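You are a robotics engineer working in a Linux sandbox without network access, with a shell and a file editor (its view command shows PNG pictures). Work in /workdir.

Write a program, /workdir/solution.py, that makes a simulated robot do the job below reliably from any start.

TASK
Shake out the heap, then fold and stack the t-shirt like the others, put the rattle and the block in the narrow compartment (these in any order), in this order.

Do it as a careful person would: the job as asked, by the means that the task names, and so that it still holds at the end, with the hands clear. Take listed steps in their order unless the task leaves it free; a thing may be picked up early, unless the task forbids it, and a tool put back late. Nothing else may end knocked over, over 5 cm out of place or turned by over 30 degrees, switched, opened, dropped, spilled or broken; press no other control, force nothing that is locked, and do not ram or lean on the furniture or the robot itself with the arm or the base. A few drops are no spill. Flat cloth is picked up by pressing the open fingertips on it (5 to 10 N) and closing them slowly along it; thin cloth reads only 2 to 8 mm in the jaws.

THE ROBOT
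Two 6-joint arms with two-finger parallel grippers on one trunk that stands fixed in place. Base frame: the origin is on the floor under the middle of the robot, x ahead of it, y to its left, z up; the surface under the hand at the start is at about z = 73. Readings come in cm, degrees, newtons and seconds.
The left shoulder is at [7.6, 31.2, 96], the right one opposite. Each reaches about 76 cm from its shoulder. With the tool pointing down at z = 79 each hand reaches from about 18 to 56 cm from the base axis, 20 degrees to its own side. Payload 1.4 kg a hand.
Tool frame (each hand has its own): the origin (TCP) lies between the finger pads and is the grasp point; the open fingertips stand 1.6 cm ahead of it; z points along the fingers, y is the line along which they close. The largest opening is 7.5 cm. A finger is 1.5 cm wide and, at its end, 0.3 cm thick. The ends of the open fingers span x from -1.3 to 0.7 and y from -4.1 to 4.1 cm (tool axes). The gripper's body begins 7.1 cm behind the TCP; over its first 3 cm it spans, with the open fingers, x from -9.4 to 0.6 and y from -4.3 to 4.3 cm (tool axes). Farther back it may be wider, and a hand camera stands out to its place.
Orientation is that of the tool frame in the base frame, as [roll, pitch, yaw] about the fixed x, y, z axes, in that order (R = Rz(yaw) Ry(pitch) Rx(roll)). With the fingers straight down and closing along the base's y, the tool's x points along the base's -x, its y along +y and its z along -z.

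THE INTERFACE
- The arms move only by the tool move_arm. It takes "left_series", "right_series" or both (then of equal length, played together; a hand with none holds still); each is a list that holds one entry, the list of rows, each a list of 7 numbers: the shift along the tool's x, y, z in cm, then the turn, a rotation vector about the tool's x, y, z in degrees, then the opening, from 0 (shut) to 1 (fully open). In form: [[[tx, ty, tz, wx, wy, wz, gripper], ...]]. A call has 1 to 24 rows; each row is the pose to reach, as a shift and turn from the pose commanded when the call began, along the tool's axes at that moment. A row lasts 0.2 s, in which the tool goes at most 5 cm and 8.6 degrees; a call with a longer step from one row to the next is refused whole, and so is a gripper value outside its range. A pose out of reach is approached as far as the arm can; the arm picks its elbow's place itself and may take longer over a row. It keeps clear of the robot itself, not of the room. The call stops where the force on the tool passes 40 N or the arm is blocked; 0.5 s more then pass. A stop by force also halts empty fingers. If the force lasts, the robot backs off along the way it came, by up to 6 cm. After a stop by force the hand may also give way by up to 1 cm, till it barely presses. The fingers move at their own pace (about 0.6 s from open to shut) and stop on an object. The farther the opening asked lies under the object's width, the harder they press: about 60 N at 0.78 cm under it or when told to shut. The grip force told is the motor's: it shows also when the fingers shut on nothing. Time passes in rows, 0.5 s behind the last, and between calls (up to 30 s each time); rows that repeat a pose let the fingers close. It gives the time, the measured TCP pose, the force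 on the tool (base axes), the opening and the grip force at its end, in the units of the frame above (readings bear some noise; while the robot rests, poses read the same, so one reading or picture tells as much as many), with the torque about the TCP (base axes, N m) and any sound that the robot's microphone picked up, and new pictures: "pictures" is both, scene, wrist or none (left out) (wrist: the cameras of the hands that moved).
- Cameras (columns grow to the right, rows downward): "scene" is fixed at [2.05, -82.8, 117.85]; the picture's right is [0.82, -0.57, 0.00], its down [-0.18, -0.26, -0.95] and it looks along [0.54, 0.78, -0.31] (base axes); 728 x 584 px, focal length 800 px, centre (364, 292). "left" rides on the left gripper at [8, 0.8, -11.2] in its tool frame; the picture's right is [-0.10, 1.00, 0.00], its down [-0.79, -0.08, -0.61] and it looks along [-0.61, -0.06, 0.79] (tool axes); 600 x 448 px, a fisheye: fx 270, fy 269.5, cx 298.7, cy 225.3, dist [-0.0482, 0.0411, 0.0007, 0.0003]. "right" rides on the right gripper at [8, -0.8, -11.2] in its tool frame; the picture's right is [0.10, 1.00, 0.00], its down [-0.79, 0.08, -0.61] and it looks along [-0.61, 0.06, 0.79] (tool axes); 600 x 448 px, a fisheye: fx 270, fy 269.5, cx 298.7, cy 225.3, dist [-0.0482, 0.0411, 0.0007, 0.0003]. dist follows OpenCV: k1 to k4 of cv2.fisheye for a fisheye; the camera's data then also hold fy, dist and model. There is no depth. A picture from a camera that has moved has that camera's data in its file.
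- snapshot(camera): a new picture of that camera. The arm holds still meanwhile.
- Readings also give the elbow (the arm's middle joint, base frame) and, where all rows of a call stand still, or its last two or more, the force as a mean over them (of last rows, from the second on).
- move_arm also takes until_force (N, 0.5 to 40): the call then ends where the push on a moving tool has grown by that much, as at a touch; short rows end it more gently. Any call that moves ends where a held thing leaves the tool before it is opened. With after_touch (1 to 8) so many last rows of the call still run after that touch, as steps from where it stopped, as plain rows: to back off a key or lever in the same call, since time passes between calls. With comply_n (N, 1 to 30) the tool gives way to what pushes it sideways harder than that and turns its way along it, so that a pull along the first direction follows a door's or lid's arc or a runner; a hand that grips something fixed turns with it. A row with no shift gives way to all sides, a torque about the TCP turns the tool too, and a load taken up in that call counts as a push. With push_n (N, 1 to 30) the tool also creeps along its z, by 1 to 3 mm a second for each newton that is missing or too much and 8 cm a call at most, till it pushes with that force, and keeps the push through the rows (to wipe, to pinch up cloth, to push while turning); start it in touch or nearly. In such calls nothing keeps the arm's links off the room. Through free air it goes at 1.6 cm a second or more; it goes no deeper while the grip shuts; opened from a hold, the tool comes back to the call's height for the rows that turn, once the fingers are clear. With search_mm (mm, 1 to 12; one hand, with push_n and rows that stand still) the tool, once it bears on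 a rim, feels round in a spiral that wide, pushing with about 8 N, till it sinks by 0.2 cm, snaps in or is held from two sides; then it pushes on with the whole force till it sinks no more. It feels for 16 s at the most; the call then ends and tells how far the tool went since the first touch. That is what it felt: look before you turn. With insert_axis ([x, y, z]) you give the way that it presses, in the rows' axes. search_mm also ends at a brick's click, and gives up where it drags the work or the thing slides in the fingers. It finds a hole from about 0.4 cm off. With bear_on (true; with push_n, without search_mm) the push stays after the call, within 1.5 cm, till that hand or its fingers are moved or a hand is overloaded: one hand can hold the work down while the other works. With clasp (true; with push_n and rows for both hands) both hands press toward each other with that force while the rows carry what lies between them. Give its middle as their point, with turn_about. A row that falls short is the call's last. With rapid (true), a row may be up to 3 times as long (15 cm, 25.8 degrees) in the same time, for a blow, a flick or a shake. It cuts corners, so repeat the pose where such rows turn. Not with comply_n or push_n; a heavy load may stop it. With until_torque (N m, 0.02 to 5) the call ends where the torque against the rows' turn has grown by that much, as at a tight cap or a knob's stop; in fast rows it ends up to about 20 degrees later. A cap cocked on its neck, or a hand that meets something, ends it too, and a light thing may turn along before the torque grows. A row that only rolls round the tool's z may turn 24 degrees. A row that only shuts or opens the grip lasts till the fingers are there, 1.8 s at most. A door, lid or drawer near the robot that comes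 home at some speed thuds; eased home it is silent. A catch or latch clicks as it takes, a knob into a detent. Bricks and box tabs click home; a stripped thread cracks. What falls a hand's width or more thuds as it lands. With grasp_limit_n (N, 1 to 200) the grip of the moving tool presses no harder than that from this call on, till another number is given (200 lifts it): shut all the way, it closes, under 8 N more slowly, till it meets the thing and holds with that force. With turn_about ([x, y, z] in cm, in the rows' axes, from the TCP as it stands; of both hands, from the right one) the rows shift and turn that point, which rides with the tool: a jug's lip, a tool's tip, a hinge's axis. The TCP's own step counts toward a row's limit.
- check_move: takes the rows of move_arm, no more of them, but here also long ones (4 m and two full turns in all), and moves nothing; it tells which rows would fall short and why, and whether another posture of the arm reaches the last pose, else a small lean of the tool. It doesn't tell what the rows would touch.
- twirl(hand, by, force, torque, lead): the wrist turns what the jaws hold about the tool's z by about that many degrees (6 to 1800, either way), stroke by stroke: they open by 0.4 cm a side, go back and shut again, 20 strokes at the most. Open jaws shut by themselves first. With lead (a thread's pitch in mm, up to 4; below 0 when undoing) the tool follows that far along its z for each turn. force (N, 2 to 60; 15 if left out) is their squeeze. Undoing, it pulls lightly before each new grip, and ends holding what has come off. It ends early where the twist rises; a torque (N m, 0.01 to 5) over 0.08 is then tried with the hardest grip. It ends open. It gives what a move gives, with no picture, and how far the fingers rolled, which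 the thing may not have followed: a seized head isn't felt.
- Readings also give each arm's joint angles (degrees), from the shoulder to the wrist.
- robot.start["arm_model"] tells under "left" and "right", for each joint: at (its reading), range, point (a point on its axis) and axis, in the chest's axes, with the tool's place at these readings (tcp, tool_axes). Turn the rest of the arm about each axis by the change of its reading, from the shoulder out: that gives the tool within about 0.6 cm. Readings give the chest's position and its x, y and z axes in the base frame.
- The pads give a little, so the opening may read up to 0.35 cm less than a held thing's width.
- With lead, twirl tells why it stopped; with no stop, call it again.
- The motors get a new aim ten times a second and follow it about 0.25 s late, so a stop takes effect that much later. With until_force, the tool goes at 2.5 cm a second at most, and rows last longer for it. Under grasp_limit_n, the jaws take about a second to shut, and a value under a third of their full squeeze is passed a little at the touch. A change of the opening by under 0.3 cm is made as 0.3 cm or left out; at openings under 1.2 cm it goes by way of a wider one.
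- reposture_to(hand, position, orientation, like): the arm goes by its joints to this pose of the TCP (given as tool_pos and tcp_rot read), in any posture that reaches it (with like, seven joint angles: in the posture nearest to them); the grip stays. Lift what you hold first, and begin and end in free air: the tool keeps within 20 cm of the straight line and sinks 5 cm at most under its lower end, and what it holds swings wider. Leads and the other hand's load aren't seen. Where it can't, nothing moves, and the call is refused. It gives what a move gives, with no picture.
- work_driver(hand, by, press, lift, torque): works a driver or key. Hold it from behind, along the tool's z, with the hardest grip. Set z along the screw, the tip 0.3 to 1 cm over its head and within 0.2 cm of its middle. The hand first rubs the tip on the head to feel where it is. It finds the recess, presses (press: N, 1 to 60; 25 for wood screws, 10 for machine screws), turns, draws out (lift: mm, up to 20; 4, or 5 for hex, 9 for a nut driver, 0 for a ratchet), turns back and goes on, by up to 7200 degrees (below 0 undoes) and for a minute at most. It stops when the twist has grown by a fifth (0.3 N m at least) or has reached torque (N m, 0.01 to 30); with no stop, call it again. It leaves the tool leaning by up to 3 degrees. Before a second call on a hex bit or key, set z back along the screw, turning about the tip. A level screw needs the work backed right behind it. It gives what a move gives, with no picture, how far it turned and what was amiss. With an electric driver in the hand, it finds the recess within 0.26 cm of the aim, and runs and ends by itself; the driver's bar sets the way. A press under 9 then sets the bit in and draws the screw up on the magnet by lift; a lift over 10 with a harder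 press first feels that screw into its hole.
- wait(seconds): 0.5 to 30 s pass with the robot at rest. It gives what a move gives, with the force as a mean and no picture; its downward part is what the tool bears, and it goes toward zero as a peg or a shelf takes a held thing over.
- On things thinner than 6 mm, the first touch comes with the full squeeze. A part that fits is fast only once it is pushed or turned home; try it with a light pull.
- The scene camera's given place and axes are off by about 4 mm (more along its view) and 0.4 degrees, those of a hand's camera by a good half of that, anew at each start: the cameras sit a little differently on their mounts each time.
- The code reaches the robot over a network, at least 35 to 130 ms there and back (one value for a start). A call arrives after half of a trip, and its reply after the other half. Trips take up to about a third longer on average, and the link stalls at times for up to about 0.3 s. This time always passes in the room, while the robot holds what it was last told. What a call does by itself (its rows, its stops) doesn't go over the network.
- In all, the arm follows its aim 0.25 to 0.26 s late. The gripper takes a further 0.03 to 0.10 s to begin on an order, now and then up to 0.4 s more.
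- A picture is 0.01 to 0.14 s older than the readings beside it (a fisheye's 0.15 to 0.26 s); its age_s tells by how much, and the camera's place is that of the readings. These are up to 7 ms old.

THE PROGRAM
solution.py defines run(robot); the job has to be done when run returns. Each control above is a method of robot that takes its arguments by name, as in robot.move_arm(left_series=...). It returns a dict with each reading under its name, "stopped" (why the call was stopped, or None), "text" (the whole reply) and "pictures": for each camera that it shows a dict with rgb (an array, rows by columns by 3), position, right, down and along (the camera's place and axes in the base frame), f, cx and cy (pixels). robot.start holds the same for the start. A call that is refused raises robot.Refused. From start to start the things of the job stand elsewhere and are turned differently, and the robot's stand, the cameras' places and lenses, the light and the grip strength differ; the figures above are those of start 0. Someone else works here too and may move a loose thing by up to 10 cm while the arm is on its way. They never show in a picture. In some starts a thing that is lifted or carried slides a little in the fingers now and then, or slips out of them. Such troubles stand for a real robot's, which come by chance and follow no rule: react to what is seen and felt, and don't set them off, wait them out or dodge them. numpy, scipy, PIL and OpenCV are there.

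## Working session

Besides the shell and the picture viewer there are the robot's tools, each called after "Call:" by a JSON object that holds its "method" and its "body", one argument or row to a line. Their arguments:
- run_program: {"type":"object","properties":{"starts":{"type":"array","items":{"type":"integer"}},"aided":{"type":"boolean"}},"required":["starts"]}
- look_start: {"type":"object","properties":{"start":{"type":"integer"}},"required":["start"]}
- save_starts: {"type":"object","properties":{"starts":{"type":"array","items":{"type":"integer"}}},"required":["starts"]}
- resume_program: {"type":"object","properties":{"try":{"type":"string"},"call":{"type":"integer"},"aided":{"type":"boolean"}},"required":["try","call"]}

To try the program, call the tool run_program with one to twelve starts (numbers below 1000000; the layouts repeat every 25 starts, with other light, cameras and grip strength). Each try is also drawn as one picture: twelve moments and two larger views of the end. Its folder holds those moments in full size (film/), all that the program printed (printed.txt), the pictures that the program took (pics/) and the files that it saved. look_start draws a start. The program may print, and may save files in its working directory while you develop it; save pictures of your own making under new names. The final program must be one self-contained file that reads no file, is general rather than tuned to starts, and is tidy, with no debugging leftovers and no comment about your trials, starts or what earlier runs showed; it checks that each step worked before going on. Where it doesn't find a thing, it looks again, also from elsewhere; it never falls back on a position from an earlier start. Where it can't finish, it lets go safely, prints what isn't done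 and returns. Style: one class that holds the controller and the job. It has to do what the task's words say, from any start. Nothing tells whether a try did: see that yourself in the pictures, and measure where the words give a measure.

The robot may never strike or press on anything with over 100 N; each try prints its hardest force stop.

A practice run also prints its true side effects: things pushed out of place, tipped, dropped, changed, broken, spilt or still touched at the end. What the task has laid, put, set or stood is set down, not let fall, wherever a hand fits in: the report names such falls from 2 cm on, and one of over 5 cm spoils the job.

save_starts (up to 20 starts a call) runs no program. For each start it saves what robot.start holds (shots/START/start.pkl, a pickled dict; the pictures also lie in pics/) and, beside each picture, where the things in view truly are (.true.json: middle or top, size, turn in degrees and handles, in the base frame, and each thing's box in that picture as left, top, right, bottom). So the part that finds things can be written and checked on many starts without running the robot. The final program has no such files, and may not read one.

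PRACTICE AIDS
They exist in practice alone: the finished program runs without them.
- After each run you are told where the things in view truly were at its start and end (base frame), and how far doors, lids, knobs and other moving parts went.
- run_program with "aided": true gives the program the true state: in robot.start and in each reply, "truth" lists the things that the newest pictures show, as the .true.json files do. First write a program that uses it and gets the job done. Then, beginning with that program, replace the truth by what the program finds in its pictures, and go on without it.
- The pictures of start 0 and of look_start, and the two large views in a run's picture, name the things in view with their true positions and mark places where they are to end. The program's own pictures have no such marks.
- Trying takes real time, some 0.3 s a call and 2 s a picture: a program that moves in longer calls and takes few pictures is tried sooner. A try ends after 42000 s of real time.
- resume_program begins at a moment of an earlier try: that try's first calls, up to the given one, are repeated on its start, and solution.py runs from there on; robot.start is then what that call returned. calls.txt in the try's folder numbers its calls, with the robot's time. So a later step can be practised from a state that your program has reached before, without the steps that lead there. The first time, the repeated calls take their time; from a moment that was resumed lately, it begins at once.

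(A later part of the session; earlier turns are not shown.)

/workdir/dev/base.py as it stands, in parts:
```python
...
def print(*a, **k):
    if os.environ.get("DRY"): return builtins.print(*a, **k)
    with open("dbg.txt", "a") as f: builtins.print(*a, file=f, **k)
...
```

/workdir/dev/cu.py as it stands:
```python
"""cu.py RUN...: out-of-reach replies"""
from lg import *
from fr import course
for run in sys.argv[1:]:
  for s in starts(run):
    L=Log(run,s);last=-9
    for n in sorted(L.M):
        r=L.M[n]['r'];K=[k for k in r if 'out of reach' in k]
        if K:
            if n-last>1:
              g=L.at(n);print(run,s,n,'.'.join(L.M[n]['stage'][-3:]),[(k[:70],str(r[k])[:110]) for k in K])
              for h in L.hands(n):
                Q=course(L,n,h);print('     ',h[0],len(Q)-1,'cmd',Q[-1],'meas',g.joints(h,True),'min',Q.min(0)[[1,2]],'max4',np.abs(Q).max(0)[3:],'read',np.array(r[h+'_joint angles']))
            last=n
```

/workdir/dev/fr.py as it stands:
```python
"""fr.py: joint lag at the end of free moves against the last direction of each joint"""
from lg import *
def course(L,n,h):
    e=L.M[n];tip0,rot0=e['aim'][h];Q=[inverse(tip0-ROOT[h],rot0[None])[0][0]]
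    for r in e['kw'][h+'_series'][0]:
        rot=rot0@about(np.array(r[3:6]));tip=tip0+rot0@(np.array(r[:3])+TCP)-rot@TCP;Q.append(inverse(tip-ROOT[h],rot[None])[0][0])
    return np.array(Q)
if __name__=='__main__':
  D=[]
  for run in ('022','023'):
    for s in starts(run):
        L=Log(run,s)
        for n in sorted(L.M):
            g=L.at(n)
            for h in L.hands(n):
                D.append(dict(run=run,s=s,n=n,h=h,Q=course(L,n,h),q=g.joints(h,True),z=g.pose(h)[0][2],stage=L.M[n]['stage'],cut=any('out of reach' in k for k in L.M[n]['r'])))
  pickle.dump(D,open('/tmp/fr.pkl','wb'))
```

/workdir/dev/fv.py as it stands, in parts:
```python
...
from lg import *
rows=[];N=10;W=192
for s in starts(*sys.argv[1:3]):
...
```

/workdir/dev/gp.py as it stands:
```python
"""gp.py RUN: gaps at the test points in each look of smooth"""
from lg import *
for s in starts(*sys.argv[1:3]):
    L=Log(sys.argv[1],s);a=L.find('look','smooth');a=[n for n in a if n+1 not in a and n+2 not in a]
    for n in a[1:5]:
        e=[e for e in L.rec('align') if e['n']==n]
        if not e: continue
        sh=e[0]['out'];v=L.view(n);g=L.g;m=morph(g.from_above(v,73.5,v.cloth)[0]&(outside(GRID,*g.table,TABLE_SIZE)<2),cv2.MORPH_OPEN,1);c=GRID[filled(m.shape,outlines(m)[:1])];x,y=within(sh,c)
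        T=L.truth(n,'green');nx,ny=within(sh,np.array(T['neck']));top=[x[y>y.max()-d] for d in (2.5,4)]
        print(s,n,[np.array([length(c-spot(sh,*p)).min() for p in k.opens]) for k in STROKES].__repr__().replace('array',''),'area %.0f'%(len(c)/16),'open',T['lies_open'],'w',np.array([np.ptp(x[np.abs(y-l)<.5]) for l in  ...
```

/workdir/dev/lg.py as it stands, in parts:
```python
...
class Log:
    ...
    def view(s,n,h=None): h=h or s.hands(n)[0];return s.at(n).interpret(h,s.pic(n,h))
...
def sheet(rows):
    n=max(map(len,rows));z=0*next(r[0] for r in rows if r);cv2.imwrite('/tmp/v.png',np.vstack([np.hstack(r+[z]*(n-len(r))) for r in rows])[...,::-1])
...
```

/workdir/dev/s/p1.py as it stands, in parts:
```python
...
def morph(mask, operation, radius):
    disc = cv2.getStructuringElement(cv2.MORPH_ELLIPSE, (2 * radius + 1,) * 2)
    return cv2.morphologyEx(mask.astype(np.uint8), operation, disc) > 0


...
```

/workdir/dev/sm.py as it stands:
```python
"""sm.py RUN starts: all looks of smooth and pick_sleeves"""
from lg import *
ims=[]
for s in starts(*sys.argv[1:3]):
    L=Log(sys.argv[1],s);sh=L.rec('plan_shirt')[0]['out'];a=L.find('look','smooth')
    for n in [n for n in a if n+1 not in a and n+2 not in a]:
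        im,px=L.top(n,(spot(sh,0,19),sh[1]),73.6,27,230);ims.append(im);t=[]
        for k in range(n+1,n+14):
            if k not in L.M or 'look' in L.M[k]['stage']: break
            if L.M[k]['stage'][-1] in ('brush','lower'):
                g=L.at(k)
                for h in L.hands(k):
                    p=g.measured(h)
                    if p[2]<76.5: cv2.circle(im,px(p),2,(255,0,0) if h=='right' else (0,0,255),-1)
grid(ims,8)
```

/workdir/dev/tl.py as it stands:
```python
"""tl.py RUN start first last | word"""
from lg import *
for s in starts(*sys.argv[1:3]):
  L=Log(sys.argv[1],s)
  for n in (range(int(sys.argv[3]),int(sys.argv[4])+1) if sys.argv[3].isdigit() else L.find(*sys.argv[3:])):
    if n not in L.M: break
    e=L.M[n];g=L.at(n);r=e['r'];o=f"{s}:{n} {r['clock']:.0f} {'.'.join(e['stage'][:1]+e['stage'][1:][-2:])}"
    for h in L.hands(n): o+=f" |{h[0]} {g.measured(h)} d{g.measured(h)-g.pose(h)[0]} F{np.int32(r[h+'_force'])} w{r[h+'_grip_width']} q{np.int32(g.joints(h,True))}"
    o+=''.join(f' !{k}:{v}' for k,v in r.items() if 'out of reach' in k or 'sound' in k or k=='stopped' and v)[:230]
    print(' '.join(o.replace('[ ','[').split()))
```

Call:
{"method": "run_program", "body": {
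  "starts": [50,152,55,106,109,134,63,65,42,94,95,46],
  "aided": true
}}

```text
start 50: the program ran to its end; ended at 347 s after 204 calls; force stops 0; side effects: none; picture: runs/025_start50/film.png
truly, at the start (base frame, cm): green baby t-shirt middle [44.4, 3.1, 75.3], its own corners (two of the hem, then the upper outer ends) [[35.4, 2.1, 73.2], [41.7, -4.5, 74.5], [49.0, -6.2, 74.1], [41.9, 13.6, 73.1]], the middle of its top edge [54.7, -1.3, 74.5], 24% lying open; rattle middle [42.5, 17.4, 74.6], turned -37.0 degrees; narrow compartment top [62.3, -28.6, 73.6], turned -84.0 degrees; block middle [57.9, 27.3, 74.9], turned 166.0 degrees; folded baby t-shirt middle [44.7, -30.8, 76.6], turned -83.0 degrees; folded baby t-shirt middle [45.2, -29.9, 74.6], turned -86.0 degrees; wooden gift tray middle [49.5, -29.9, 74.3], turned -84.0 degrees
truly, at the end (base frame, cm): green baby t-shirt middle [38.0, 12.0, 74.7], its own corners (two of the hem, then the upper outer ends) [[48.2, 13.3, 74.3], [53.4, 6.5, 75.0], [37.1, 15.3, 76.7], [33.3, 8.6, 77.7]], the middle of its top edge [28.5, 13.7, 73.5], 35% lying open; rattle middle [61.9, -32.6, 75.2], turned -84.0 degrees; narrow compartment top [62.3, -28.6, 73.6], turned -84.0 degrees; block middle [61.0, -22.6, 75.5], turned 96.0 degrees; folded baby t-shirt middle [44.7, -30.8, 76.6], turned -83.0 degrees
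truly, parts that move: light switch rocker turns from -7 (shut) to 7 (open) degrees: -7 at the start, -7 to -7 on the way, -7 at the end
fold: the shirt is crumpled
fold: a move was stopped: stopped in row 17 (right hand): the arm was blocked; the commanded pose is now the measured one
fold: the shirt is crumpled
Not done: folding and stacking the shirt neatly (the shirt is crumpled).

start 152: the program ran to its end; ended at 484 s after 242 calls; force stops 0; side effects: none; picture: runs/025_start152/film.png
truly, at the start (base frame, cm): green baby t-shirt middle [39.7, -12.9, 75.3], its own corners (two of the hem, then the upper outer ends) [[30.6, -12.1, 73.2], [35.5, -19.8, 74.5], [42.3, -23.0, 74.1], [39.4, -2.2, 73.1]], the middle of its top edge [48.9, -19.4, 74.5], 24% lying open; rattle middle [43.2, 22.1, 74.6], turned -107.0 degrees; narrow compartment top [50.3, -52.3, 73.6], turned -85.0 degrees; block middle [32.3, 22.9, 74.9], turned 173.0 degrees; folded baby t-shirt middle [32.7, -54.1, 76.6], turned -84.0 degrees; folded baby t-shirt middle [33.2, -53.3, 74.6], turned -87.0 degrees
truly, at the end (base frame, cm): green baby t-shirt middle [30.5, -54.8, 78.9], its own corners (two of the hem, then the upper outer ends) [[34.6, -50.9, 79.4], [37.7, -63.2, 78.4], [34.3, -50.7, 80.1], [34.4, -52.6, 79.3]], the middle of its top edge [40.1, -54.5, 77.8], 29% lying open; rattle middle [49.9, -57.2, 75.2], turned -85.0 degrees; narrow compartment top [50.4, -52.7, 73.6], turned -85.0 degrees; block middle [49.2, -47.6, 75.5], turned 94.0 degrees; folded baby t-shirt middle [32.7, -54.4, 76.6], turned -84.0 degrees
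truly, parts that move: light switch rocker turns from -7 (shut) to 7 (open) degrees: -7 at the start, -7 to -7 on the way, -7 at the end; door lever turns from 0 (shut) to 40 (open) degrees: -0 at the start, -0 to -0 on the way, -0 at the end

start 55: the program ran to its end; ended at 560 s after 279 calls; force stops 0; side effects: none; picture: runs/025_start55/film.png
truly, at the start (base frame, cm): green baby t-shirt middle [48.0, -10.4, 75.3], its own corners (two of the hem, then the upper outer ends) [[39.3, -12.9, 73.2], [46.7, -18.3, 74.5], [54.1, -18.8, 74.1], [43.9, -0.5, 73.1]], the middle of its top edge [58.9, -13.0, 74.5], 24% lying open; rattle middle [55.7, 19.3, 74.6], turned -28.0 degrees; narrow compartment top [65.6, -50.7, 73.6], turned -101.0 degrees; block middle [40.2, 23.3, 74.9], turned 59.0 degrees; folded baby t-shirt middle [48.1, -47.8, 76.6], turned -100.0 degrees; folded baby t-shirt middle [48.6, -47.4, 74.6], turned -102.0 degrees
truly, at the end (base frame, cm): green baby t-shirt middle [63.8, -28.1, 74.3], its own corners (two of the hem, then the upper outer ends) [[67.3, -4.7, 73.2], [77.4, -29.9, 73.2], [61.8, -43.7, 77.1], [44.3, -20.5, 74.0]], the middle of its top edge [62.8, -32.9, 73.2], 57% lying open; rattle middle [64.7, -54.6, 75.2], turned -100.0 degrees; narrow compartment top [65.6, -50.7, 73.6], turned -101.0 degrees; block middle [65.5, -45.0, 75.7], turned -13.0 degrees
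truly, parts that move: light switch rocker turns from -7 (shut) to 7 (open) degrees: -7 at the start, -7 to -7 on the way, -7 at the end
spread: the shirt does not lie open
spread: the shirt does not lie open
spread: the shirt does not lie open
spread: the shirt does not lie open
Not done: folding and stacking the shirt neatly (the shirt does not lie open).

start 106: the program ran to its end; ended at 441 s after 223 calls; force stops 0; side effects: baby tee is still touched; picture: runs/025_start106/film.png
truly, at the start (base frame, cm): green baby t-shirt middle [41.0, -31.5, 75.3], its own corners (two of the hem, then the upper outer ends) [[33.8, -25.9, 73.2], [33.7, -35.0, 74.5], [37.7, -41.3, 74.1], [46.6, -22.3, 73.1]], the middle of its top edge [45.2, -41.9, 74.5], 24% lying open; rattle middle [58.0, 2.8, 74.6], turned -12.0 degrees; narrow compartment top [24.0, -61.8, 73.6], turned -144.0 degrees; block middle [43.2, -11.3, 74.9], turned -13.0 degrees; folded baby t-shirt middle [13.3, -47.6, 76.6], turned -143.0 degrees; folded baby t-shirt middle [13.9, -47.7, 74.6], turned -145.0 degrees; wooden gift tray middle [16.5, -51.3, 74.3], turned -144.0 degrees
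truly, at the end (base frame, cm): green baby t-shirt middle [15.5, -50.4, 78.9], its own corners (two of the hem, then the upper outer ends) [[20.8, -56.1, 78.5], [16.7, -60.2, 78.4], [21.1, -49.8, 79.9], [18.0, -47.2, 79.0]], the middle of its top edge [20.9, -57.9, 78.6], 27% lying open; rattle middle [21.7, -67.6, 75.2], turned 34.0 degrees; narrow compartment top [25.2, -65.6, 73.6], turned -147.0 degrees; block middle [29.9, -61.2, 75.5], turned -58.0 degrees; folded baby t-shirt middle [15.2, -51.0, 76.6], turned -146.0 degrees; folded baby t-shirt middle [15.8, -51.0, 74.6], turned -148.0 degrees; wooden gift tray middle [18.2, -54.9, 74.3], turned -147.0 degrees
truly, parts that move: light switch rocker turns from -7 (shut) to 7 (open) degrees: -7 at the start, -7 to -7 on the way, -7 at the end

start 109: the program ran to its end; ended at 465 s after 233 calls; force stops 0; side effects: baby tee is still touched; picture: runs/025_start109/film.png
truly, at the start (base frame, cm): green baby t-shirt middle [49.6, -5.7, 75.3], its own corners (two of the hem, then the upper outer ends) [[43.4, 1.0, 73.2], [41.9, -8.0, 74.5], [44.8, -14.9, 74.1], [56.6, 2.4, 73.1]], the middle of its top edge [52.1, -16.7, 74.5], 24% lying open; rattle middle [67.6, 14.9, 74.6], turned -97.0 degrees; narrow compartment top [30.0, -47.1, 73.6], turned -138.0 degrees; block middle [51.2, 21.8, 74.9], turned 148.0 degrees; folded baby t-shirt middle [18.0, -34.1, 76.6], turned -137.0 degrees; folded baby t-shirt middle [18.7, -34.1, 74.6], turned -140.0 degrees; wooden gift tray middle [21.5, -37.5, 74.3], turned -138.0 degrees
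truly, at the end (base frame, cm): green baby t-shirt middle [23.1, -32.9, 78.8], its own corners (two of the hem, then the upper outer ends) [[27.4, -36.9, 78.4], [19.6, -42.4, 78.4], [24.0, -39.5, 78.2], [28.9, -34.0, 78.6]], the middle of its top edge [27.1, -42.0, 77.8], 30% lying open; rattle middle [25.4, -51.9, 75.2], turned 20.0 degrees; narrow compartment top [29.3, -50.4, 73.6], turned -161.0 degrees; block middle [35.2, -48.8, 75.5], turned 35.0 degrees; folded baby t-shirt middle [22.8, -33.3, 76.6], turned -162.0 degrees; folded baby t-shirt middle [23.5, -33.5, 74.6], turned -163.0 degrees; wooden gift tray middle [25.2, -38.2, 74.3], turned -161.0 degrees
truly, parts that move: light switch rocker turns from -7 (shut) to 7 (open) degrees: -7 at the start, -7 to -7 on the way, -7 at the end

start 134: the program ran to its end; ended at 502 s after 280 calls; force stops 0; side effects: baby tee is still touched; picture: runs/025_start134/film.png
truly, at the start (base frame, cm): green baby t-shirt middle [49.6, -5.7, 75.3], its own corners (two of the hem, then the upper outer ends) [[43.4, 1.0, 73.2], [41.9, -8.0, 74.5], [44.8, -14.9, 74.1], [56.6, 2.4, 73.1]], the middle of its top edge [52.1, -16.7, 74.5], 24% lying open; rattle middle [67.6, 14.9, 74.6], turned -97.0 degrees; narrow compartment top [30.0, -47.1, 73.6], turned -138.0 degrees; block middle [51.2, 21.8, 74.9], turned 148.0 degrees; folded baby t-shirt middle [18.0, -34.1, 76.6], turned -137.0 degrees; folded baby t-shirt middle [18.7, -34.1, 74.6], turned -140.0 degrees; wooden gift tray middle [21.5, -37.5, 74.3], turned -138.0 degrees
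truly, at the end (base frame, cm): green baby t-shirt middle [21.7, -32.9, 79.0], its own corners (two of the hem, then the upper outer ends) [[27.4, -38.4, 78.8], [20.9, -41.0, 78.7], [27.1, -36.1, 80.0], [21.0, -36.6, 78.1]], the middle of its top edge [24.1, -41.6, 77.8], 27% lying open; rattle middle [24.7, -52.1, 75.2], turned -161.0 degrees; narrow compartment top [28.9, -50.4, 73.6], turned -161.0 degrees; block middle [34.7, -49.0, 75.5], turned 34.0 degrees; folded baby t-shirt middle [22.8, -33.7, 76.6], turned -160.0 degrees; folded baby t-shirt middle [23.1, -33.8, 74.6], turned -163.0 degrees; wooden gift tray middle [24.8, -38.2, 74.3], turned -161.0 degrees
truly, parts that move: light switch rocker turns from -7 (shut) to 7 (open) degrees: -7 at the start, -7 to -7 on the way, -7 at the end
spread: the shirt did not fall open
pack_toys: a move was stopped: stopped in row 1 (left hand): the held thing left the tool; the commanded pose is now the measured one

start 63: the program ran to its end; ended at 376 s after 194 calls; force stops 0; side effects: none; picture: runs/025_start63/film.png
truly, at the start (base frame, cm): green baby t-shirt middle [39.8, -33.7, 75.3], its own corners (two of the hem, then the upper outer ends) [[31.2, -31.1, 73.2], [34.4, -39.6, 74.6], [40.4, -44.1, 74.2], [41.7, -23.1, 73.1]], the middle of its top edge [47.6, -41.9, 74.5], 24% lying open; rattle middle [62.1, -0.6, 74.6], turned 71.0 degrees; narrow compartment top [36.0, -59.3, 73.6], turned -130.0 degrees; block middle [46.8, -15.6, 74.9], turned -51.0 degrees; folded baby t-shirt middle [22.3, -48.1, 76.6], turned -129.0 degrees; folded baby t-shirt middle [23.2, -47.9, 74.6], turned -132.0 degrees; wooden gift tray middle [26.2, -51.0, 74.3], turned -130.0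 degrees
truly, at the end (base frame, cm): green baby t-shirt middle [23.7, -49.6, 79.1], its own corners (two of the hem, then the upper outer ends) [[32.3, -55.7, 79.6], [27.2, -58.2, 78.8], [28.4, -46.3, 80.1], [22.3, -50.5, 78.2]], the middle of its top edge [31.3, -54.6, 79.6], 27% lying open; rattle middle [35.6, -64.2, 75.2], turned -130.0 degrees; narrow compartment top [38.3, -61.6, 73.6], turned -130.0 degrees; block middle [41.4, -55.9, 75.5], turned -129.0 degrees; folded baby t-shirt middle [24.4, -50.5, 76.6], turned -129.0 degrees; folded baby t-shirt middle [25.3, -50.3, 74.6], turned -131.0 degrees; wooden gift tray middle [28.4, -53.3, 74.3], turned -130.0 degrees
truly, parts that move: light switch rocker turns from -7 (shut) to 7 (open) degrees: -7 at the start, -7 to -7 on the way, -7 at the end

start 65: the program ran to its end; ended at 433 s after 207 calls; force stops 0; side effects: none; picture: runs/025_start65/film.png
truly, at the start (base frame, cm): green baby t-shirt middle [34.4, -34.5, 75.3], its own corners (two of the hem, then the upper outer ends) [[25.5, -32.8, 73.2], [29.6, -40.9, 74.5], [36.1, -44.7, 74.1], [35.2, -23.7, 73.1]], the middle of its top edge [43.0, -41.8, 74.5], 24% lying open; rattle middle [63.1, -6.3, 74.6], turned -94.0 degrees; narrow compartment top [21.3, -71.4, 73.6], turned -111.0 degrees; block middle [51.4, 4.5, 74.9], turned -53.0 degrees
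truly, at the end (base frame, cm): green baby t-shirt middle [5.9, -64.8, 79.2], its own corners (two of the hem, then the upper outer ends) [[15.4, -65.6, 80.5], [13.5, -67.9, 79.6], [6.2, -62.8, 80.4], [5.2, -62.1, 78.6]], the middle of its top edge [14.0, -66.0, 79.8], 25% lying open; rattle middle [22.1, -73.4, 75.2], turned 69.0 degrees; narrow compartment top [22.3, -71.4, 73.6], turned -111.0 degrees; block middle [24.7, -65.0, 75.5], turned -96.0 degrees; folded baby t-shirt middle [5.6, -65.4, 76.6], turned -110.0 degrees
truly, parts that move: light switch rocker turns from -7 (shut) to 7 (open) degrees: -7 at the start, -7 to -7 on the way, -7 at the end

start 42: the program ran to its end; ended at 422 s after 210 calls; force stops 0; side effects: none; picture: runs/025_start42/film.png
truly, at the start (base frame, cm): green baby t-shirt middle [48.4, 0.1, 75.3], its own corners (two of the hem, then the upper outer ends) [[39.3, 0.2, 73.2], [44.9, -7.1, 74.5], [51.9, -9.7, 74.1], [47.3, 10.8, 73.1]], the middle of its top edge [58.1, -5.5, 74.5], 24% lying open; rattle middle [36.8, 30.0, 74.6], turned 152.0 degrees; narrow compartment top [66.0, -41.6, 73.6], turned -105.0 degrees; block middle [41.2, 45.6, 74.9], turned 61.0 degrees; folded baby t-shirt middle [48.8, -37.3, 76.6], turned -104.0 degrees; folded baby t-shirt middle [49.2, -37.0, 74.6], turned -107.0 degrees; wooden gift tray middle [53.6, -38.2, 74.3], turned -105.0 degrees
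truly, at the end (base frame, cm): green baby t-shirt middle [48.0, -36.0, 78.8], its own corners (two of the hem, then the upper outer ends) [[59.0, -34.4, 78.1], [57.1, -43.0, 78.5], [51.0, -31.5, 79.9], [47.1, -32.5, 78.7]], the middle of its top edge [55.9, -38.1, 78.3], 29% lying open; rattle middle [64.3, -45.4, 75.2], turned -105.0 degrees; narrow compartment top [65.5, -41.5, 73.6], turned -105.0 degrees; block middle [67.3, -35.3, 75.5], turned -74.0 degrees; folded baby t-shirt middle [47.7, -37.4, 76.6], turned -104.0 degrees
truly, parts that move: light switch rocker turns from -7 (shut) to 7 (open) degrees: -7 at the start, -7 to -7 on the way, -7 at the end

start 94: the program ran to its end; ended at 405 s after 206 calls; force stops 0; side effects: none; picture: runs/025_start94/film.png
truly, at the start (base frame, cm): green baby t-shirt middle [36.6, -39.6, 75.3], its own corners (two of the hem, then the upper outer ends) [[29.1, -34.4, 73.2], [29.5, -43.5, 74.5], [33.9, -49.6, 74.1], [41.6, -30.1, 73.1]], the middle of its top edge [41.4, -49.7, 74.5], 24% lying open; rattle middle [66.1, -15.3, 74.6], turned -34.0 degrees; narrow compartment top [21.3, -74.3, 73.6], turned -120.0 degrees; block middle [41.0, -12.0, 74.9], turned -97.0 degrees
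truly, at the end (base frame, cm): green baby t-shirt middle [5.3, -65.4, 79.2], its own corners (two of the hem, then the upper outer ends) [[12.4, -68.3, 78.8], [5.7, -74.6, 78.2], [10.7, -65.9, 78.5], [1.9, -64.3, 78.1]], the middle of its top edge [15.4, -68.1, 77.8], 28% lying open; rattle middle [19.5, -78.0, 75.2], turned -120.0 degrees; narrow compartment top [21.4, -74.4, 73.6], turned -121.0 degrees; block middle [24.6, -68.4, 75.5], turned -121.0 degrees; folded baby t-shirt middle [6.0, -65.6, 76.6], turned -120.0 degrees
truly, parts that move: light switch rocker turns from -7 (shut) to 7 (open) degrees: -7 at the start, -7 to -7 on the way, -7 at the end

start 95: the program ran to its end; ended at 404 s after 197 calls; force stops 0; side effects: none; picture: runs/025_start95/film.png
truly, at the start (base frame, cm): green baby t-shirt middle [42.9, -33.2, 75.3], its own corners (two of the hem, then the upper outer ends) [[35.5, -27.9, 73.2], [35.9, -37.0, 74.5], [40.1, -43.2, 74.1], [48.1, -23.8, 73.1]], the middle of its top edge [47.6, -43.4, 74.5], 24% lying open; rattle middle [58.5, -16.2, 74.6], turned -109.0 degrees; narrow compartment top [22.1, -68.9, 73.6], turned -159.0 degrees; block middle [53.2, 7.6, 74.9], turned 27.0 degrees; folded baby t-shirt middle [15.4, -52.5, 76.6], turned -158.0 degrees; folded baby t-shirt middle [15.8, -52.5, 74.6], turned -160.0 degrees; wooden gift tray middle [17.5, -56.9, 74.3], turned -159.0 degrees
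truly, at the end (base frame, cm): green baby t-shirt middle [14.8, -55.7, 79.1], its own corners (two of the hem, then the upper outer ends) [[17.9, -63.6, 78.6], [17.0, -64.2, 79.9], [15.6, -58.8, 78.8], [15.8, -53.1, 78.2]], the middle of its top edge [18.8, -63.7, 79.7], 28% lying open; rattle middle [20.5, -74.2, 75.2], turned 24.0 degrees; narrow compartment top [23.7, -73.2, 73.6], turned -156.0 degrees; block middle [28.8, -69.4, 75.5], turned -66.0 degrees; folded baby t-shirt middle [16.2, -57.2, 76.6], turned -155.0 degrees
truly, parts that move: light switch rocker turns from -7 (shut) to 7 (open) degrees: -7 at the start, -7 to -7 on the way, -7 at the end

start 46: the program ran to its end; ended at 484 s after 258 calls; force stops 1, the hardest at 41 N; side effects: none; picture: runs/025_start46/film.png
truly, at the start (base frame, cm): green baby t-shirt middle [34.6, -14.1, 75.3], its own corners (two of the hem, then the upper outer ends) [[25.5, -13.2, 73.2], [30.3, -21.0, 74.5], [37.1, -24.2, 74.1], [34.4, -3.4, 73.1]], the middle of its top edge [43.7, -20.6, 74.5], 24% lying open; rattle middle [48.5, 19.7, 74.6], turned -20.0 degrees; narrow compartment top [50.2, -55.7, 73.6], turned -101.0 degrees; block middle [58.2, 29.9, 74.9], turned 85.0 degrees; folded baby t-shirt middle [32.7, -52.8, 76.6], turned -100.0 degrees; folded baby t-shirt middle [33.2, -52.4, 74.6], turned -102.0 degrees; wooden gift tray middle [37.5, -53.3, 74.3], turned -101.0 degrees
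truly, at the end (base frame, cm): green baby t-shirt middle [32.8, -51.4, 79.0], its own corners (two of the hem, then the upper outer ends) [[42.7, -51.0, 78.9], [42.1, -58.0, 79.8], [35.4, -46.4, 80.3], [31.2, -51.8, 78.1]], the middle of its top edge [40.9, -51.8, 78.7], 29% lying open; rattle middle [49.7, -59.8, 75.2], turned -101.0 degrees; narrow compartment top [50.8, -55.9, 73.6], turned -101.0 degrees; block middle [51.5, -50.0, 75.5], turned 5.0 degrees
truly, parts that move: light switch rocker turns from -7 (shut) to 7 (open) degrees: -7 at the start, -7 to -7 on the way, -7 at the end
fold: a move was stopped: stopped in row 1 (left hand): the force on the tool passed its limit at 41 N (the readings are from after the stop); the commanded pose is now the measured one
```

```bash
cd /workdir/dev && sed -i 's/rows=\[\];N=10;W=192/rows=[];N=10;W=170/' fv.py && python fv.py 025 50,152,106,109,134,63,65,42,94,95,46 && cp /tmp/v.png /tmp/v1.png && python sm.py 025 55,134,50; python gp.py 025 55,50; python cu.py 025 | grep -v "^   " | cut -c1-220
```

```text
55 71 [([0.1, 0.1]), ([1.7, 0.1, 3.6]), ([0.1])] area 848 open 0.96 w [27.4 15.1 28.6] neck -10.0 [-8.3 -6.3]
55 87 [([7.6, 4. ]), ([7.5, 4. , 0.1]), ([0.1])] area 880 open 0.74 w [29.5 28.8 28.8] neck -0.5 [-0.5 -0.5]
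55 97 [([7. , 3.3]), ([6.4, 3. , 0.1]), ([0.1])] area 859 open 0.73 w [28.6 27.7 26.8] neck -0.0 [-0.5 -0.5]
55 107 [([7.4, 3.8]), ([5.8, 1.9, 2.9]), ([0.1])] area 547 open 0.74 w [21.2 14.9 15.7] neck -7.5 [-2.7 -2.7]
50 69 [([0.1, 0. ]), ([0.1, 0.1, 0.1]), ([0.1])] area 1137 open 0.95 w [28.4 28.9 28.3] neck -0.8 [-1.4 -1.3]
025 50 117 view_of.reach.travel [('right hand out of reach, approached as far as the arm can', "row 16 (row 16: the arm can't take that pose from this posture; short by 1.8 cm and 6.0 degrees)")]
025 65 140 stack.release.jaws [('right hand out of reach, approached as far as the arm can', "row 1 (row 1: the arm can't take that pose from this posture; short by 0.0 cm and 3.0 degrees)")]
```

View /tmp/v1.png

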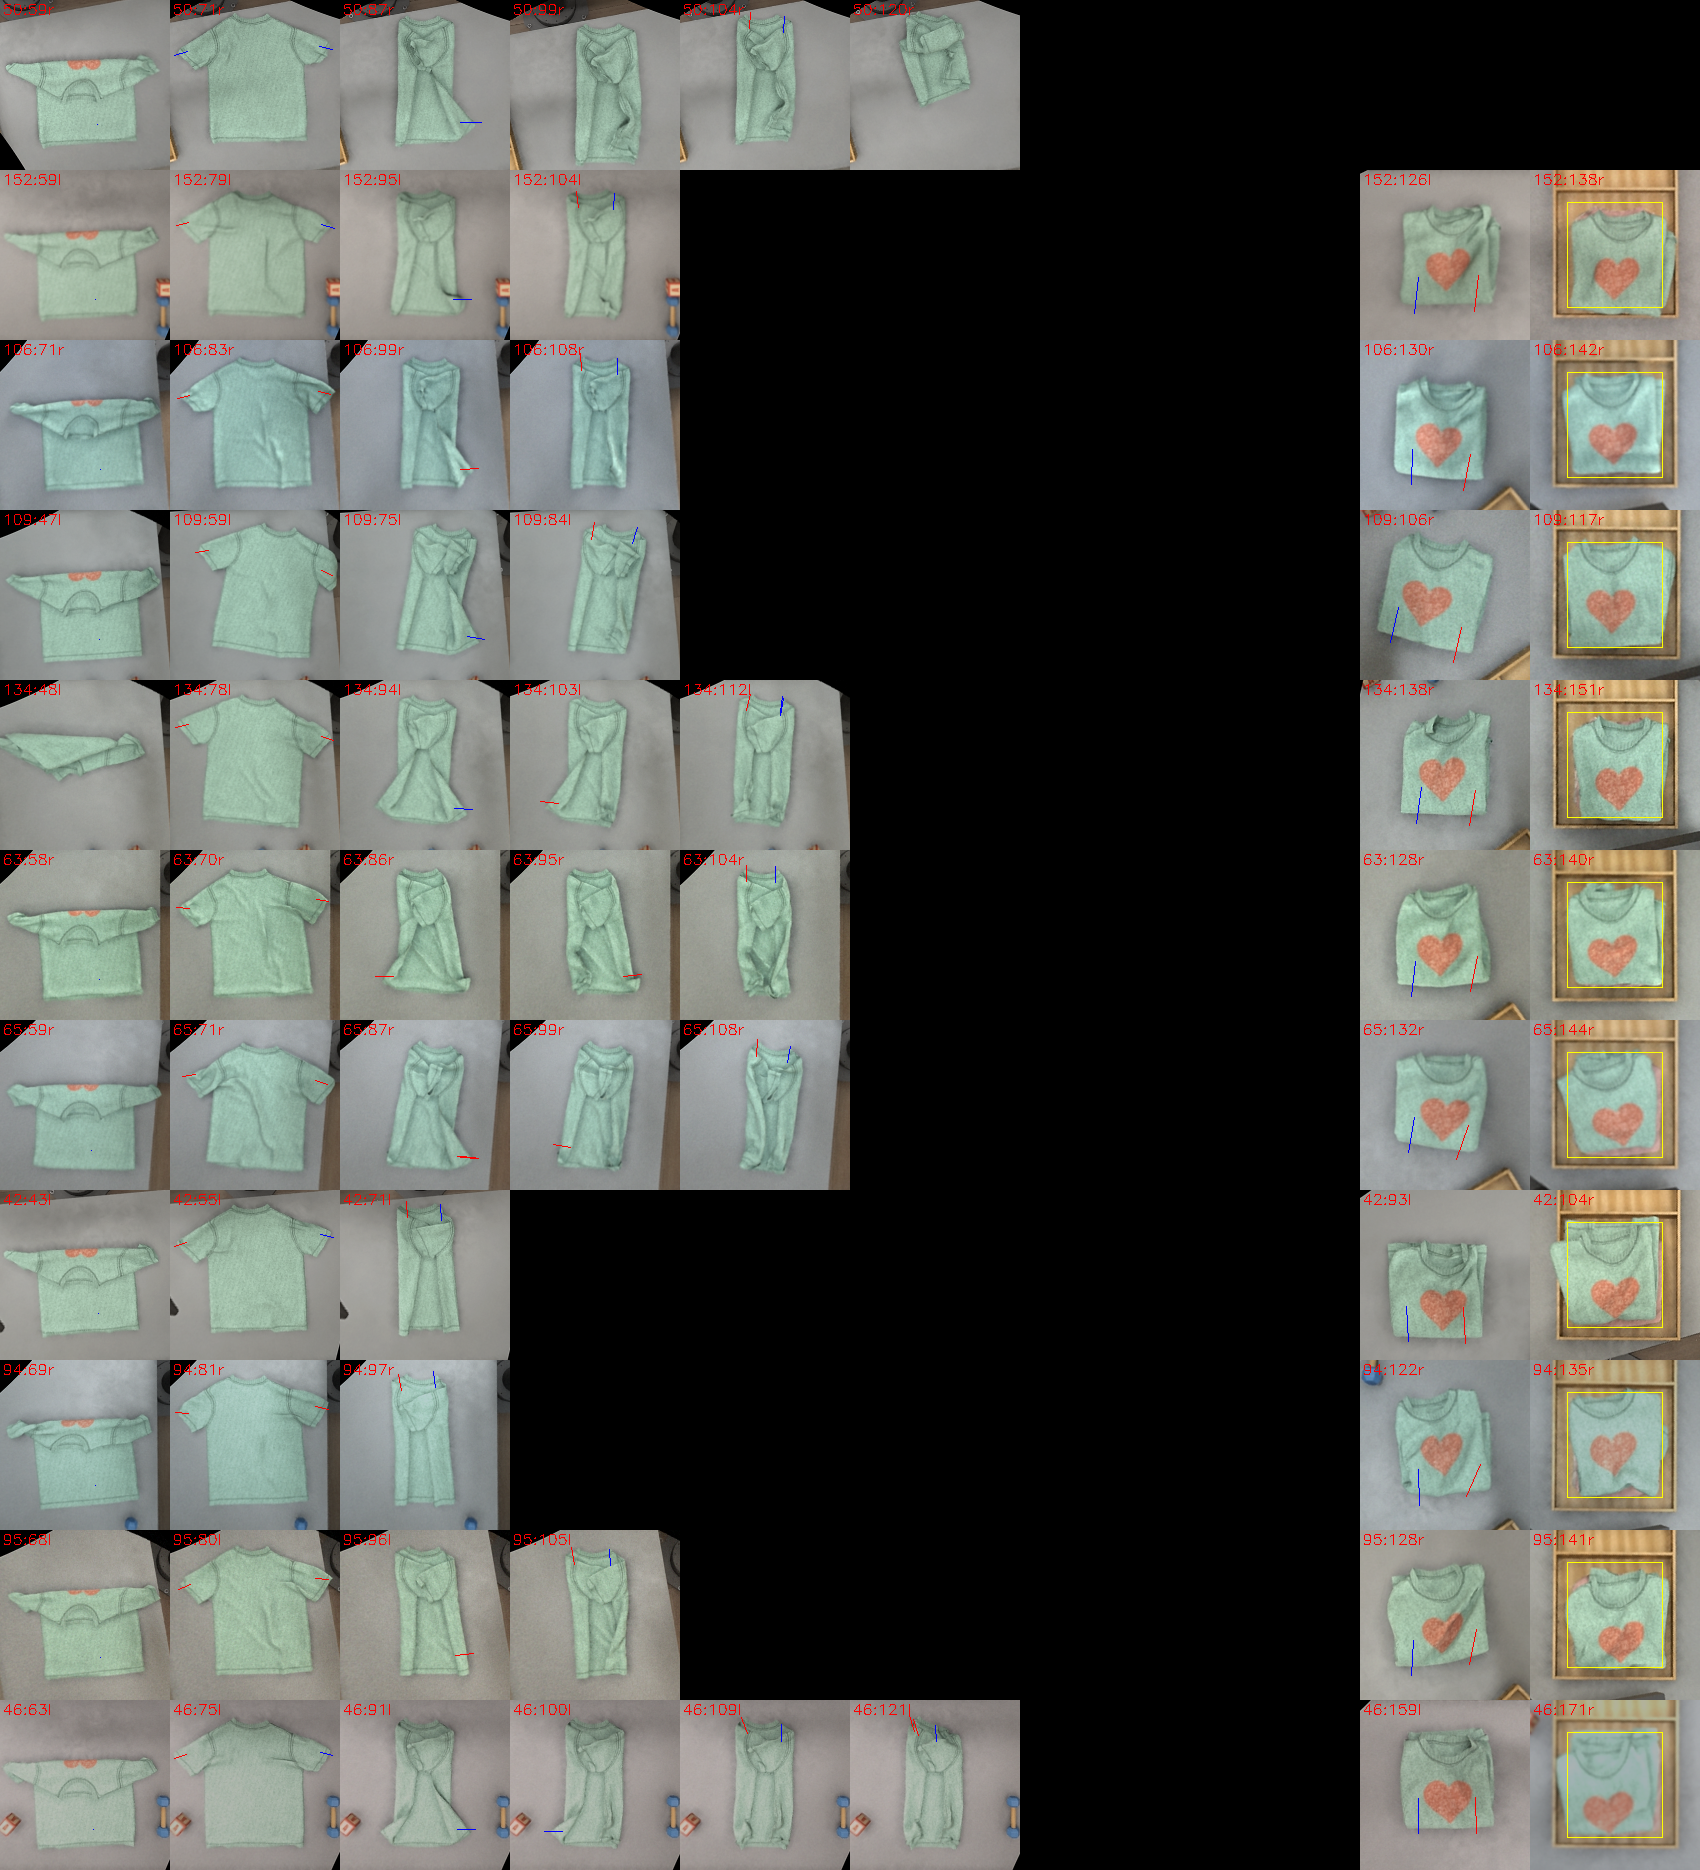

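View /tmp/v.png

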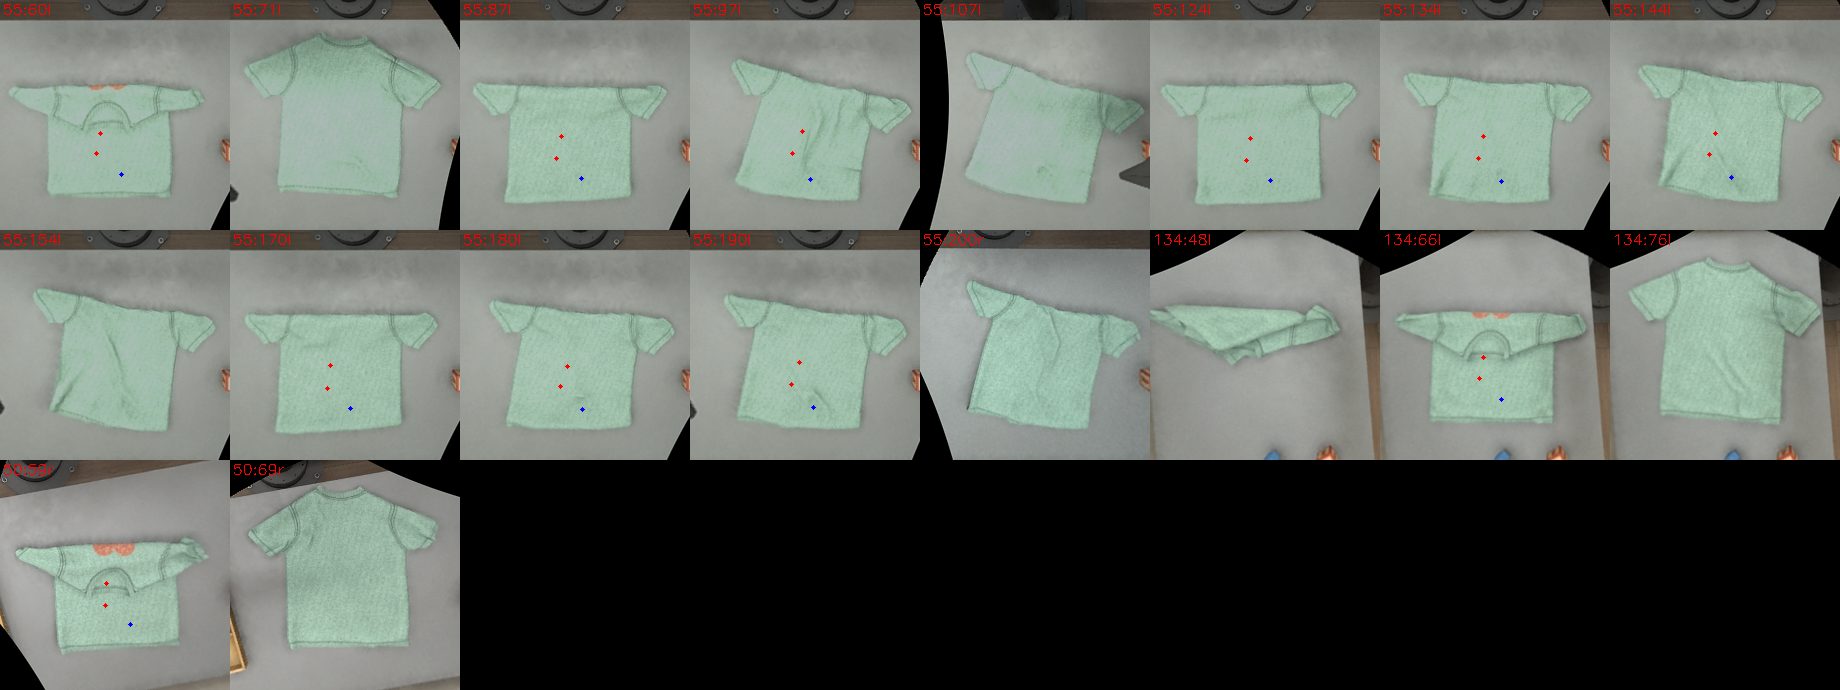

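```bash
cd /workdir/dev && python tl.py 025 50 96 114 | cut -c1-250; python tl.py 025 46 109 132 | cut -c1-250
```

```text
50:96 188 fold.fold_edge.release |l [60. 9.4 83.9] d[0. 0.1 -0.7] F[0 0 0] w2.28 q[-33 73 32 49 48 -8]
50:97 189 fold.shake_off.jaws |l [60. 9.5 84.1] d[-0.1 0.2 -0.5] F[0 0 0] w0.0 q[-33 71 35 48 48 -8]
50:98 193 fold.reach.travel |l [26.2 39.5 102.9] d[0.2 0.2 -0.1] F[2 1 1] w0.0 q[23 -15 103 75 0 2] |r [46. 5.1 115.4] d[0.4 0. 0.9] F[1 0 0] w0.0 q[30 37 23 73 25 -77]
50:99 194 fold.view_of.look |r [45.9 5. 115.2] d[0.2 -0.1 0.6] F[-1 0 -2] w0.0 q[30 36 25 73 25 -77]
50:100 195 let_go.shift |l [26.2 39.5 102.9] d[0.2 0.2 -0.1] F[0 0 0] w0.0 q[23 -15 103 75 0 1]
50:101 195 let_go.shift |r [45.9 5. 114.8] d[0.2 -0.1 0.2] F[1 0 1] w0.0 q[30 37 24 74 25 -77]
50:102 196 let_go.shift |l [26.1 39.4 109.8] d[0.1 0.1 -0.3] F[0 0 -1] w0.0 q[23 -15 88 84 0 2] |r [45.5 5.1 120.9] d[-0.1 0.1 -0.6] F[2 1 4] w0.0 q[30 27 34 61 27 -79]
50:103 198 fold.reach.travel |l [26.1 39.4 103.2] d[0.1 0.1 0.2] F[1 1 2] w0.0 q[23 -15 103 76 0 2] |r [45.9 5. 114.2] d[0.3 -0.1 -0.3] F[-2 -1 -3] w0.0 q[30 35 30 71 25 -78]
50:104 198 fold.view_of.look |r [45.8 5.1 114.1] d[0.2 -0. -0.5] F[-2 -1 -2] w0.0 q[30 35 31 70 25 -78]
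50:105 203 fold.reach.travel |l [31.8 19.1 80.5] d[0.2 0.1 0. ] F[0 0 0] w4.88 q[-7 16 126 42 -35 -93] |r [28.6 7.8 80.6] d[0.3 -0.1 0.2] F[-1 -1 0] w4.88 q[59 23 118 -1 10 14]
50:106 205 fold.pinch.lower |l [31.9 18.9 73.4] d[1. -0.4 1.5] F[-1 2 13] w4.88 q[-7 28 131 24 -36 -93] |r [29. 9.2 73.8] d[1.3 2.3 2.6] F[-2 -1 7] w4.88 q[59 35 123 -24 10 14]
50:107 206 fold.pinch.jaws |l [33. 18.5 73.4] d[2.2 -0.9 1.5] F[0 1 10] w0.28 q[-7 29 131 21 -37 -93] |r [29.3 9.4 73.9] d[1.6 2.5 2.8] F[0 0 7] w0.24 q[59 35 123 -25 9 14]
50:108 211 fold.turn_over |l [62. 12.5 75.5] d[0. 0. 0.] F[0 0 0] w0.28 q[-9 72 43 48 -38 -91] |r [62.5 3.8 80.4] d[0. 0. 0.] F[-2 0 1] w0.24 q[27 73 29 37 27 45] !stopped:stopped in row 17 (right hand): the arm was blocked; the commanded pose is now
50:109 215 fold.turn_over |l [32.3 18.9 74.8] d[0.7 -0.2 0.3] F[0 0 1] w0.28 q[-8 26 129 28 -35 -93] |r [27.7 7.6 74.4] d[-0.6 -0.4 -0. ] F[0 1 0] w0.24 q[59 33 119 -10 10 13]
50:110 216 let_go |l [32.2 18.9 74.7] d[0.6 -0.1 0.2] F[0 0 0] w0.28 q[-8 26 129 28 -35 -93] |r [28. 7.9 74.7] d[-0.3 0. 0.2] F[1 2 0] w0.24 q[59 33 119 -11 10 13]
50:111 217 let_go.jaws |l [32.2 18.9 74.7] d[0.6 -0.2 0.2] F[-1 0 1] w2.76 q[-8 26 129 28 -35 -93]
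50:112 218 let_go.jaws |r [27.7 7.6 74.4] d[-0.6 -0.4 -0.1] F[0 1 0] w2.72 q[59 33 120 -11 10 13]
50:113 219 let_go.shift |l [31.7 18.9 81.7] d[0. -0.1 -0.3] F[0 0 -1] w2.76 q[-8 15 125 45 -35 -92]
50:114 220 let_go.shift |r [27.7 7.2 81.2] d[-0.6 -0.7 -0.8] F[0 0 0] w2.72 q[59 23 115 4 10 13]
46:109 217 fold.view_of.look |l [32.2 9.8 117. ] d[-0.1 -0.1 -0.3] F[0 0 0] w0.0 q[-61 -1 72 80 34 -60]
46:110 222 fold.reach.travel |l [25.8 16.2 80.5] d[0.1 -0.1 0. ] F[0 0 0] w4.87 q[-20 -2 150 18 -30 -66] |r [23.9 3.5 80.7] d[0. 0.1 0.1] F[0 0 1] w4.87 q[48 20 126 10 37 58]
46:111 225 fold.pinch.lower |l [26.7 15.2 74. ] d[1.7 -1.5 1.9] F[-1 10 31] w4.84 q[-19 17 155 -10 -34 -67] |r [24.4 4.4 73.8] d[1. 1.8 2.4] F[0 -3 11] w4.84 q[48 34 129 -10 39 58]
46:112 226 fold.pinch.jaws |l [28. 14.5 74.5] d[0. 0. 0.] F[1 0 0] w0.34 q[-18 17 155 -13 -36 -67] |r [25.1 5.2 74.4] d[0. 0. 0.] F[0 0 0] w0.22 q[48 34 129 -13 40 59] !stopped:stopped in row 1 (left hand): the force on the tool passed its limit at 4
46:113 227 let_go |l [28. 14.5 74.5] d[0. -0. 0.] F[0 0 1] w0.34 q[-19 17 155 -13 -36 -67] |r [25. 5. 74.3] d[-0.1 -0.2 -0.1] F[0 0 1] w0.22 q[47 34 129 -12 40 59]
46:114 228 let_go.jaws |l [27.7 14.6 74.4] d[-0.4 0.1 -0.1] F[0 0 1] w2.83 q[-19 17 155 -12 -35 -67]
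46:115 229 let_go.jaws |r [24.8 4.8 74.1] d[-0.3 -0.4 -0.3] F[0 0 0] w2.72 q[47 34 130 -12 40 59]
46:116 230 let_go.shift |l [27.2 14.9 81.3] d[-0.9 0.4 -0.7] F[-1 0 0] w2.83 q[-19 -2 150 13 -35 -67]
46:117 232 let_go.shift |r [24.5 4.4 81.2] d[-0.6 -0.8 -0.8] F[0 0 0] w2.74 q[48 20 128 4 40 59]
46:118 233 let_go.shift |l [27.4 14.6 88.2] d[-0.6 0.2 -0.8] F[0 1 -1] w2.83 q[-19 -12 140 34 -34 -66] |r [24.6 4.6 88.3] d[-0.5 -0.7 -0.7] F[0 -1 0] w2.74 q[48 10 121 20 39 59]
46:119 238 fold.reach.travel |l [33. 9.3 116.4] d[0. 0. 0.] F[0 1 -2] w0.0 q[-60 1 69 82 33 -61] |r [25.9 -39.3 103.5] d[-0.1 0.1 0.5] F[0 0 0] w2.74 q[-23 -17 104 75 0 4]
46:120 239 fold.reach.travel |l [32.3 9.8 117.1] d[0.1 -0.1 -0.2] F[0 0 -1] w0.0 q[-61 0 71 81 34 -61] |r [25.8 -39.2 103.6] d[-0.2 0.1 0.6] F[0 0 0] w2.74 q[-22 -17 104 75 0 4]
46:121 240 fold.view_of.look |l [32.3 9.8 117.1] d[0.1 -0.2 -0.2] F[0 0 0] w0.0 q[-61 0 71 81 34 -61]
46:122 245 fold.reach.travel |l [26. 11.6 80.6] d[0.2 -0.1 0.1] F[0 0 0] w4.84 q[-26 0 152 3 -35 -54] |r [23.8 3.2 80. ] d[-0. -0.8 -0.5] F[0 0 1] w4.82 q[49 21 126 9 35 55]
46:123 247 fold.pinch.lower |l [26.9 10.7 74.1] d[1.6 -1.6 2.1] F[-2 9 20] w4.84 q[-24 22 158 -30 -39 -54] |r [23.9 3.5 73.6] d[0.6 0.5 2.2] F[1 -9 18] w4.82 q[48 33 131 -10 38 55]
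46:124 248 fold.pinch.jaws |l [28. 10.2 74.2] d[2.8 -2.1 2.2] F[0 0 8] w0.28 q[-25 24 157 -33 -38 -55] |r [23.7 3.4 73.6] d[0.4 0.4 2.2] F[ 0 -10 20] w0.0 q[47 33 131 -10 39 55]
46:125 250 fold.pinch_end.pinch |r [23.8 3.4 77.4] d[-0.8 -0.7 -0.6] F[0 0 -1] w4.93 q[48 26 126 5 37 56]
46:126 252 fold.pinch.lower |r [25. 4.8 73.7] d[0.9 1.7 2.4] F[0 -1 11] w4.9 q[48 35 129 -11 38 57]
46:127 253 fold.pinch.jaws |r [25.7 5.2 73.9] d[1.6 2.1 2.5] F[0 -2 8] w0.2 q[48 35 129 -13 38 57]
46:128 257 fold.turn_over |l [56.2 12.9 75.6] d[-0.1 -0.3 0.2] F[-3 0 0] w0.28 q[-9 61 62 43 -40 -74] |r [56.4 4.8 75. ] d[-0.3 -0.5 -0.3] F[-3 -1 1] w0.2 q[26 76 37 40 39 64]
46:129 259 fold.release.jaws |l [56.3 13. 75.6] d[0. -0.3 0.3] F[0 0 0] w2.97 q[-9 62 62 43 -40 -74] |r [56.6 4.8 75. ] d[-0.1 -0.6 -0.3] F[3 1 0] w2.97 q[26 77 36 40 39 65]
46:130 261 fold.release |l [62. 13.6 84.6] d[-0.3 0.1 -0.7] F[-2 0 0] w2.97 q[-7 57 53 44 -42 -76] |r [62.1 5. 83.7] d[-0.6 -0.7 -1.6] F[4 1 -1] w3.0 q[23 65 49 20 43 66]
46:131 262 fold.shake_off.jaws |l [62.1 13.6 84.8] d[-0.2 0.1 -0.5] F[-1 0 -1] w0.0 q[-7 57 53 45 -42 -76] |r [62.1 5. 83.6] d[-0.6 -0.7 -1.7] F[0 0 0] w0.0 q[23 66 49 20 43 66]
46:132 268 bring_tray.reach.travel |l [32.2 38.3 103. ] d[0. -0.3 0. ] F[2 1 1] w0.0 q[19 -9 99 68 -5 -10] |r [35.9 -52.7 118.2] d[0.1 0.3 0.5] F[0 0 0] w0.0 q[-54 5 63 75 31 -52]
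```

```bash
cd /workdir/dev && cat > t.py <<'E'
from lg import *
ims=[]
for run,s,n in (('025','55',71),('025','55',107),('022','29',136)):
    L=Log(run,s);v=L.view(n);im=v.picture['rgb'].copy();print(v.brightness,np.percentile(im[v.seen],[50,75,90,99],axis=0).tolist())
    sat=im[...,1]>248;im[morph(v.cloth,cv2.MORPH_GRADIENT,1)]=(255,0,0);im[morph(morph(sat,cv2.MORPH_CLOSE,2),cv2.MORPH_GRADIENT,1)]=(0,0,255);ims.append(im[:330])
sheet([ims])
E
python t.py
```

```text
210.76811 [[207.0, 210.0, 192.0], [219.0, 223.0, 204.0], [226.0, 253.0, 228.0], [234.0, 255.0, 245.0]]
214.29956 [[201.0, 203.0, 187.0], [216.0, 220.0, 204.0], [224.0, 252.0, 231.0], [236.0, 255.0, 248.0]]
215.43909 [[180.0, 181.0, 164.0], [202.0, 206.0, 195.0], [217.0, 224.0, 218.0], [255.0, 255.0, 248.0]]
```

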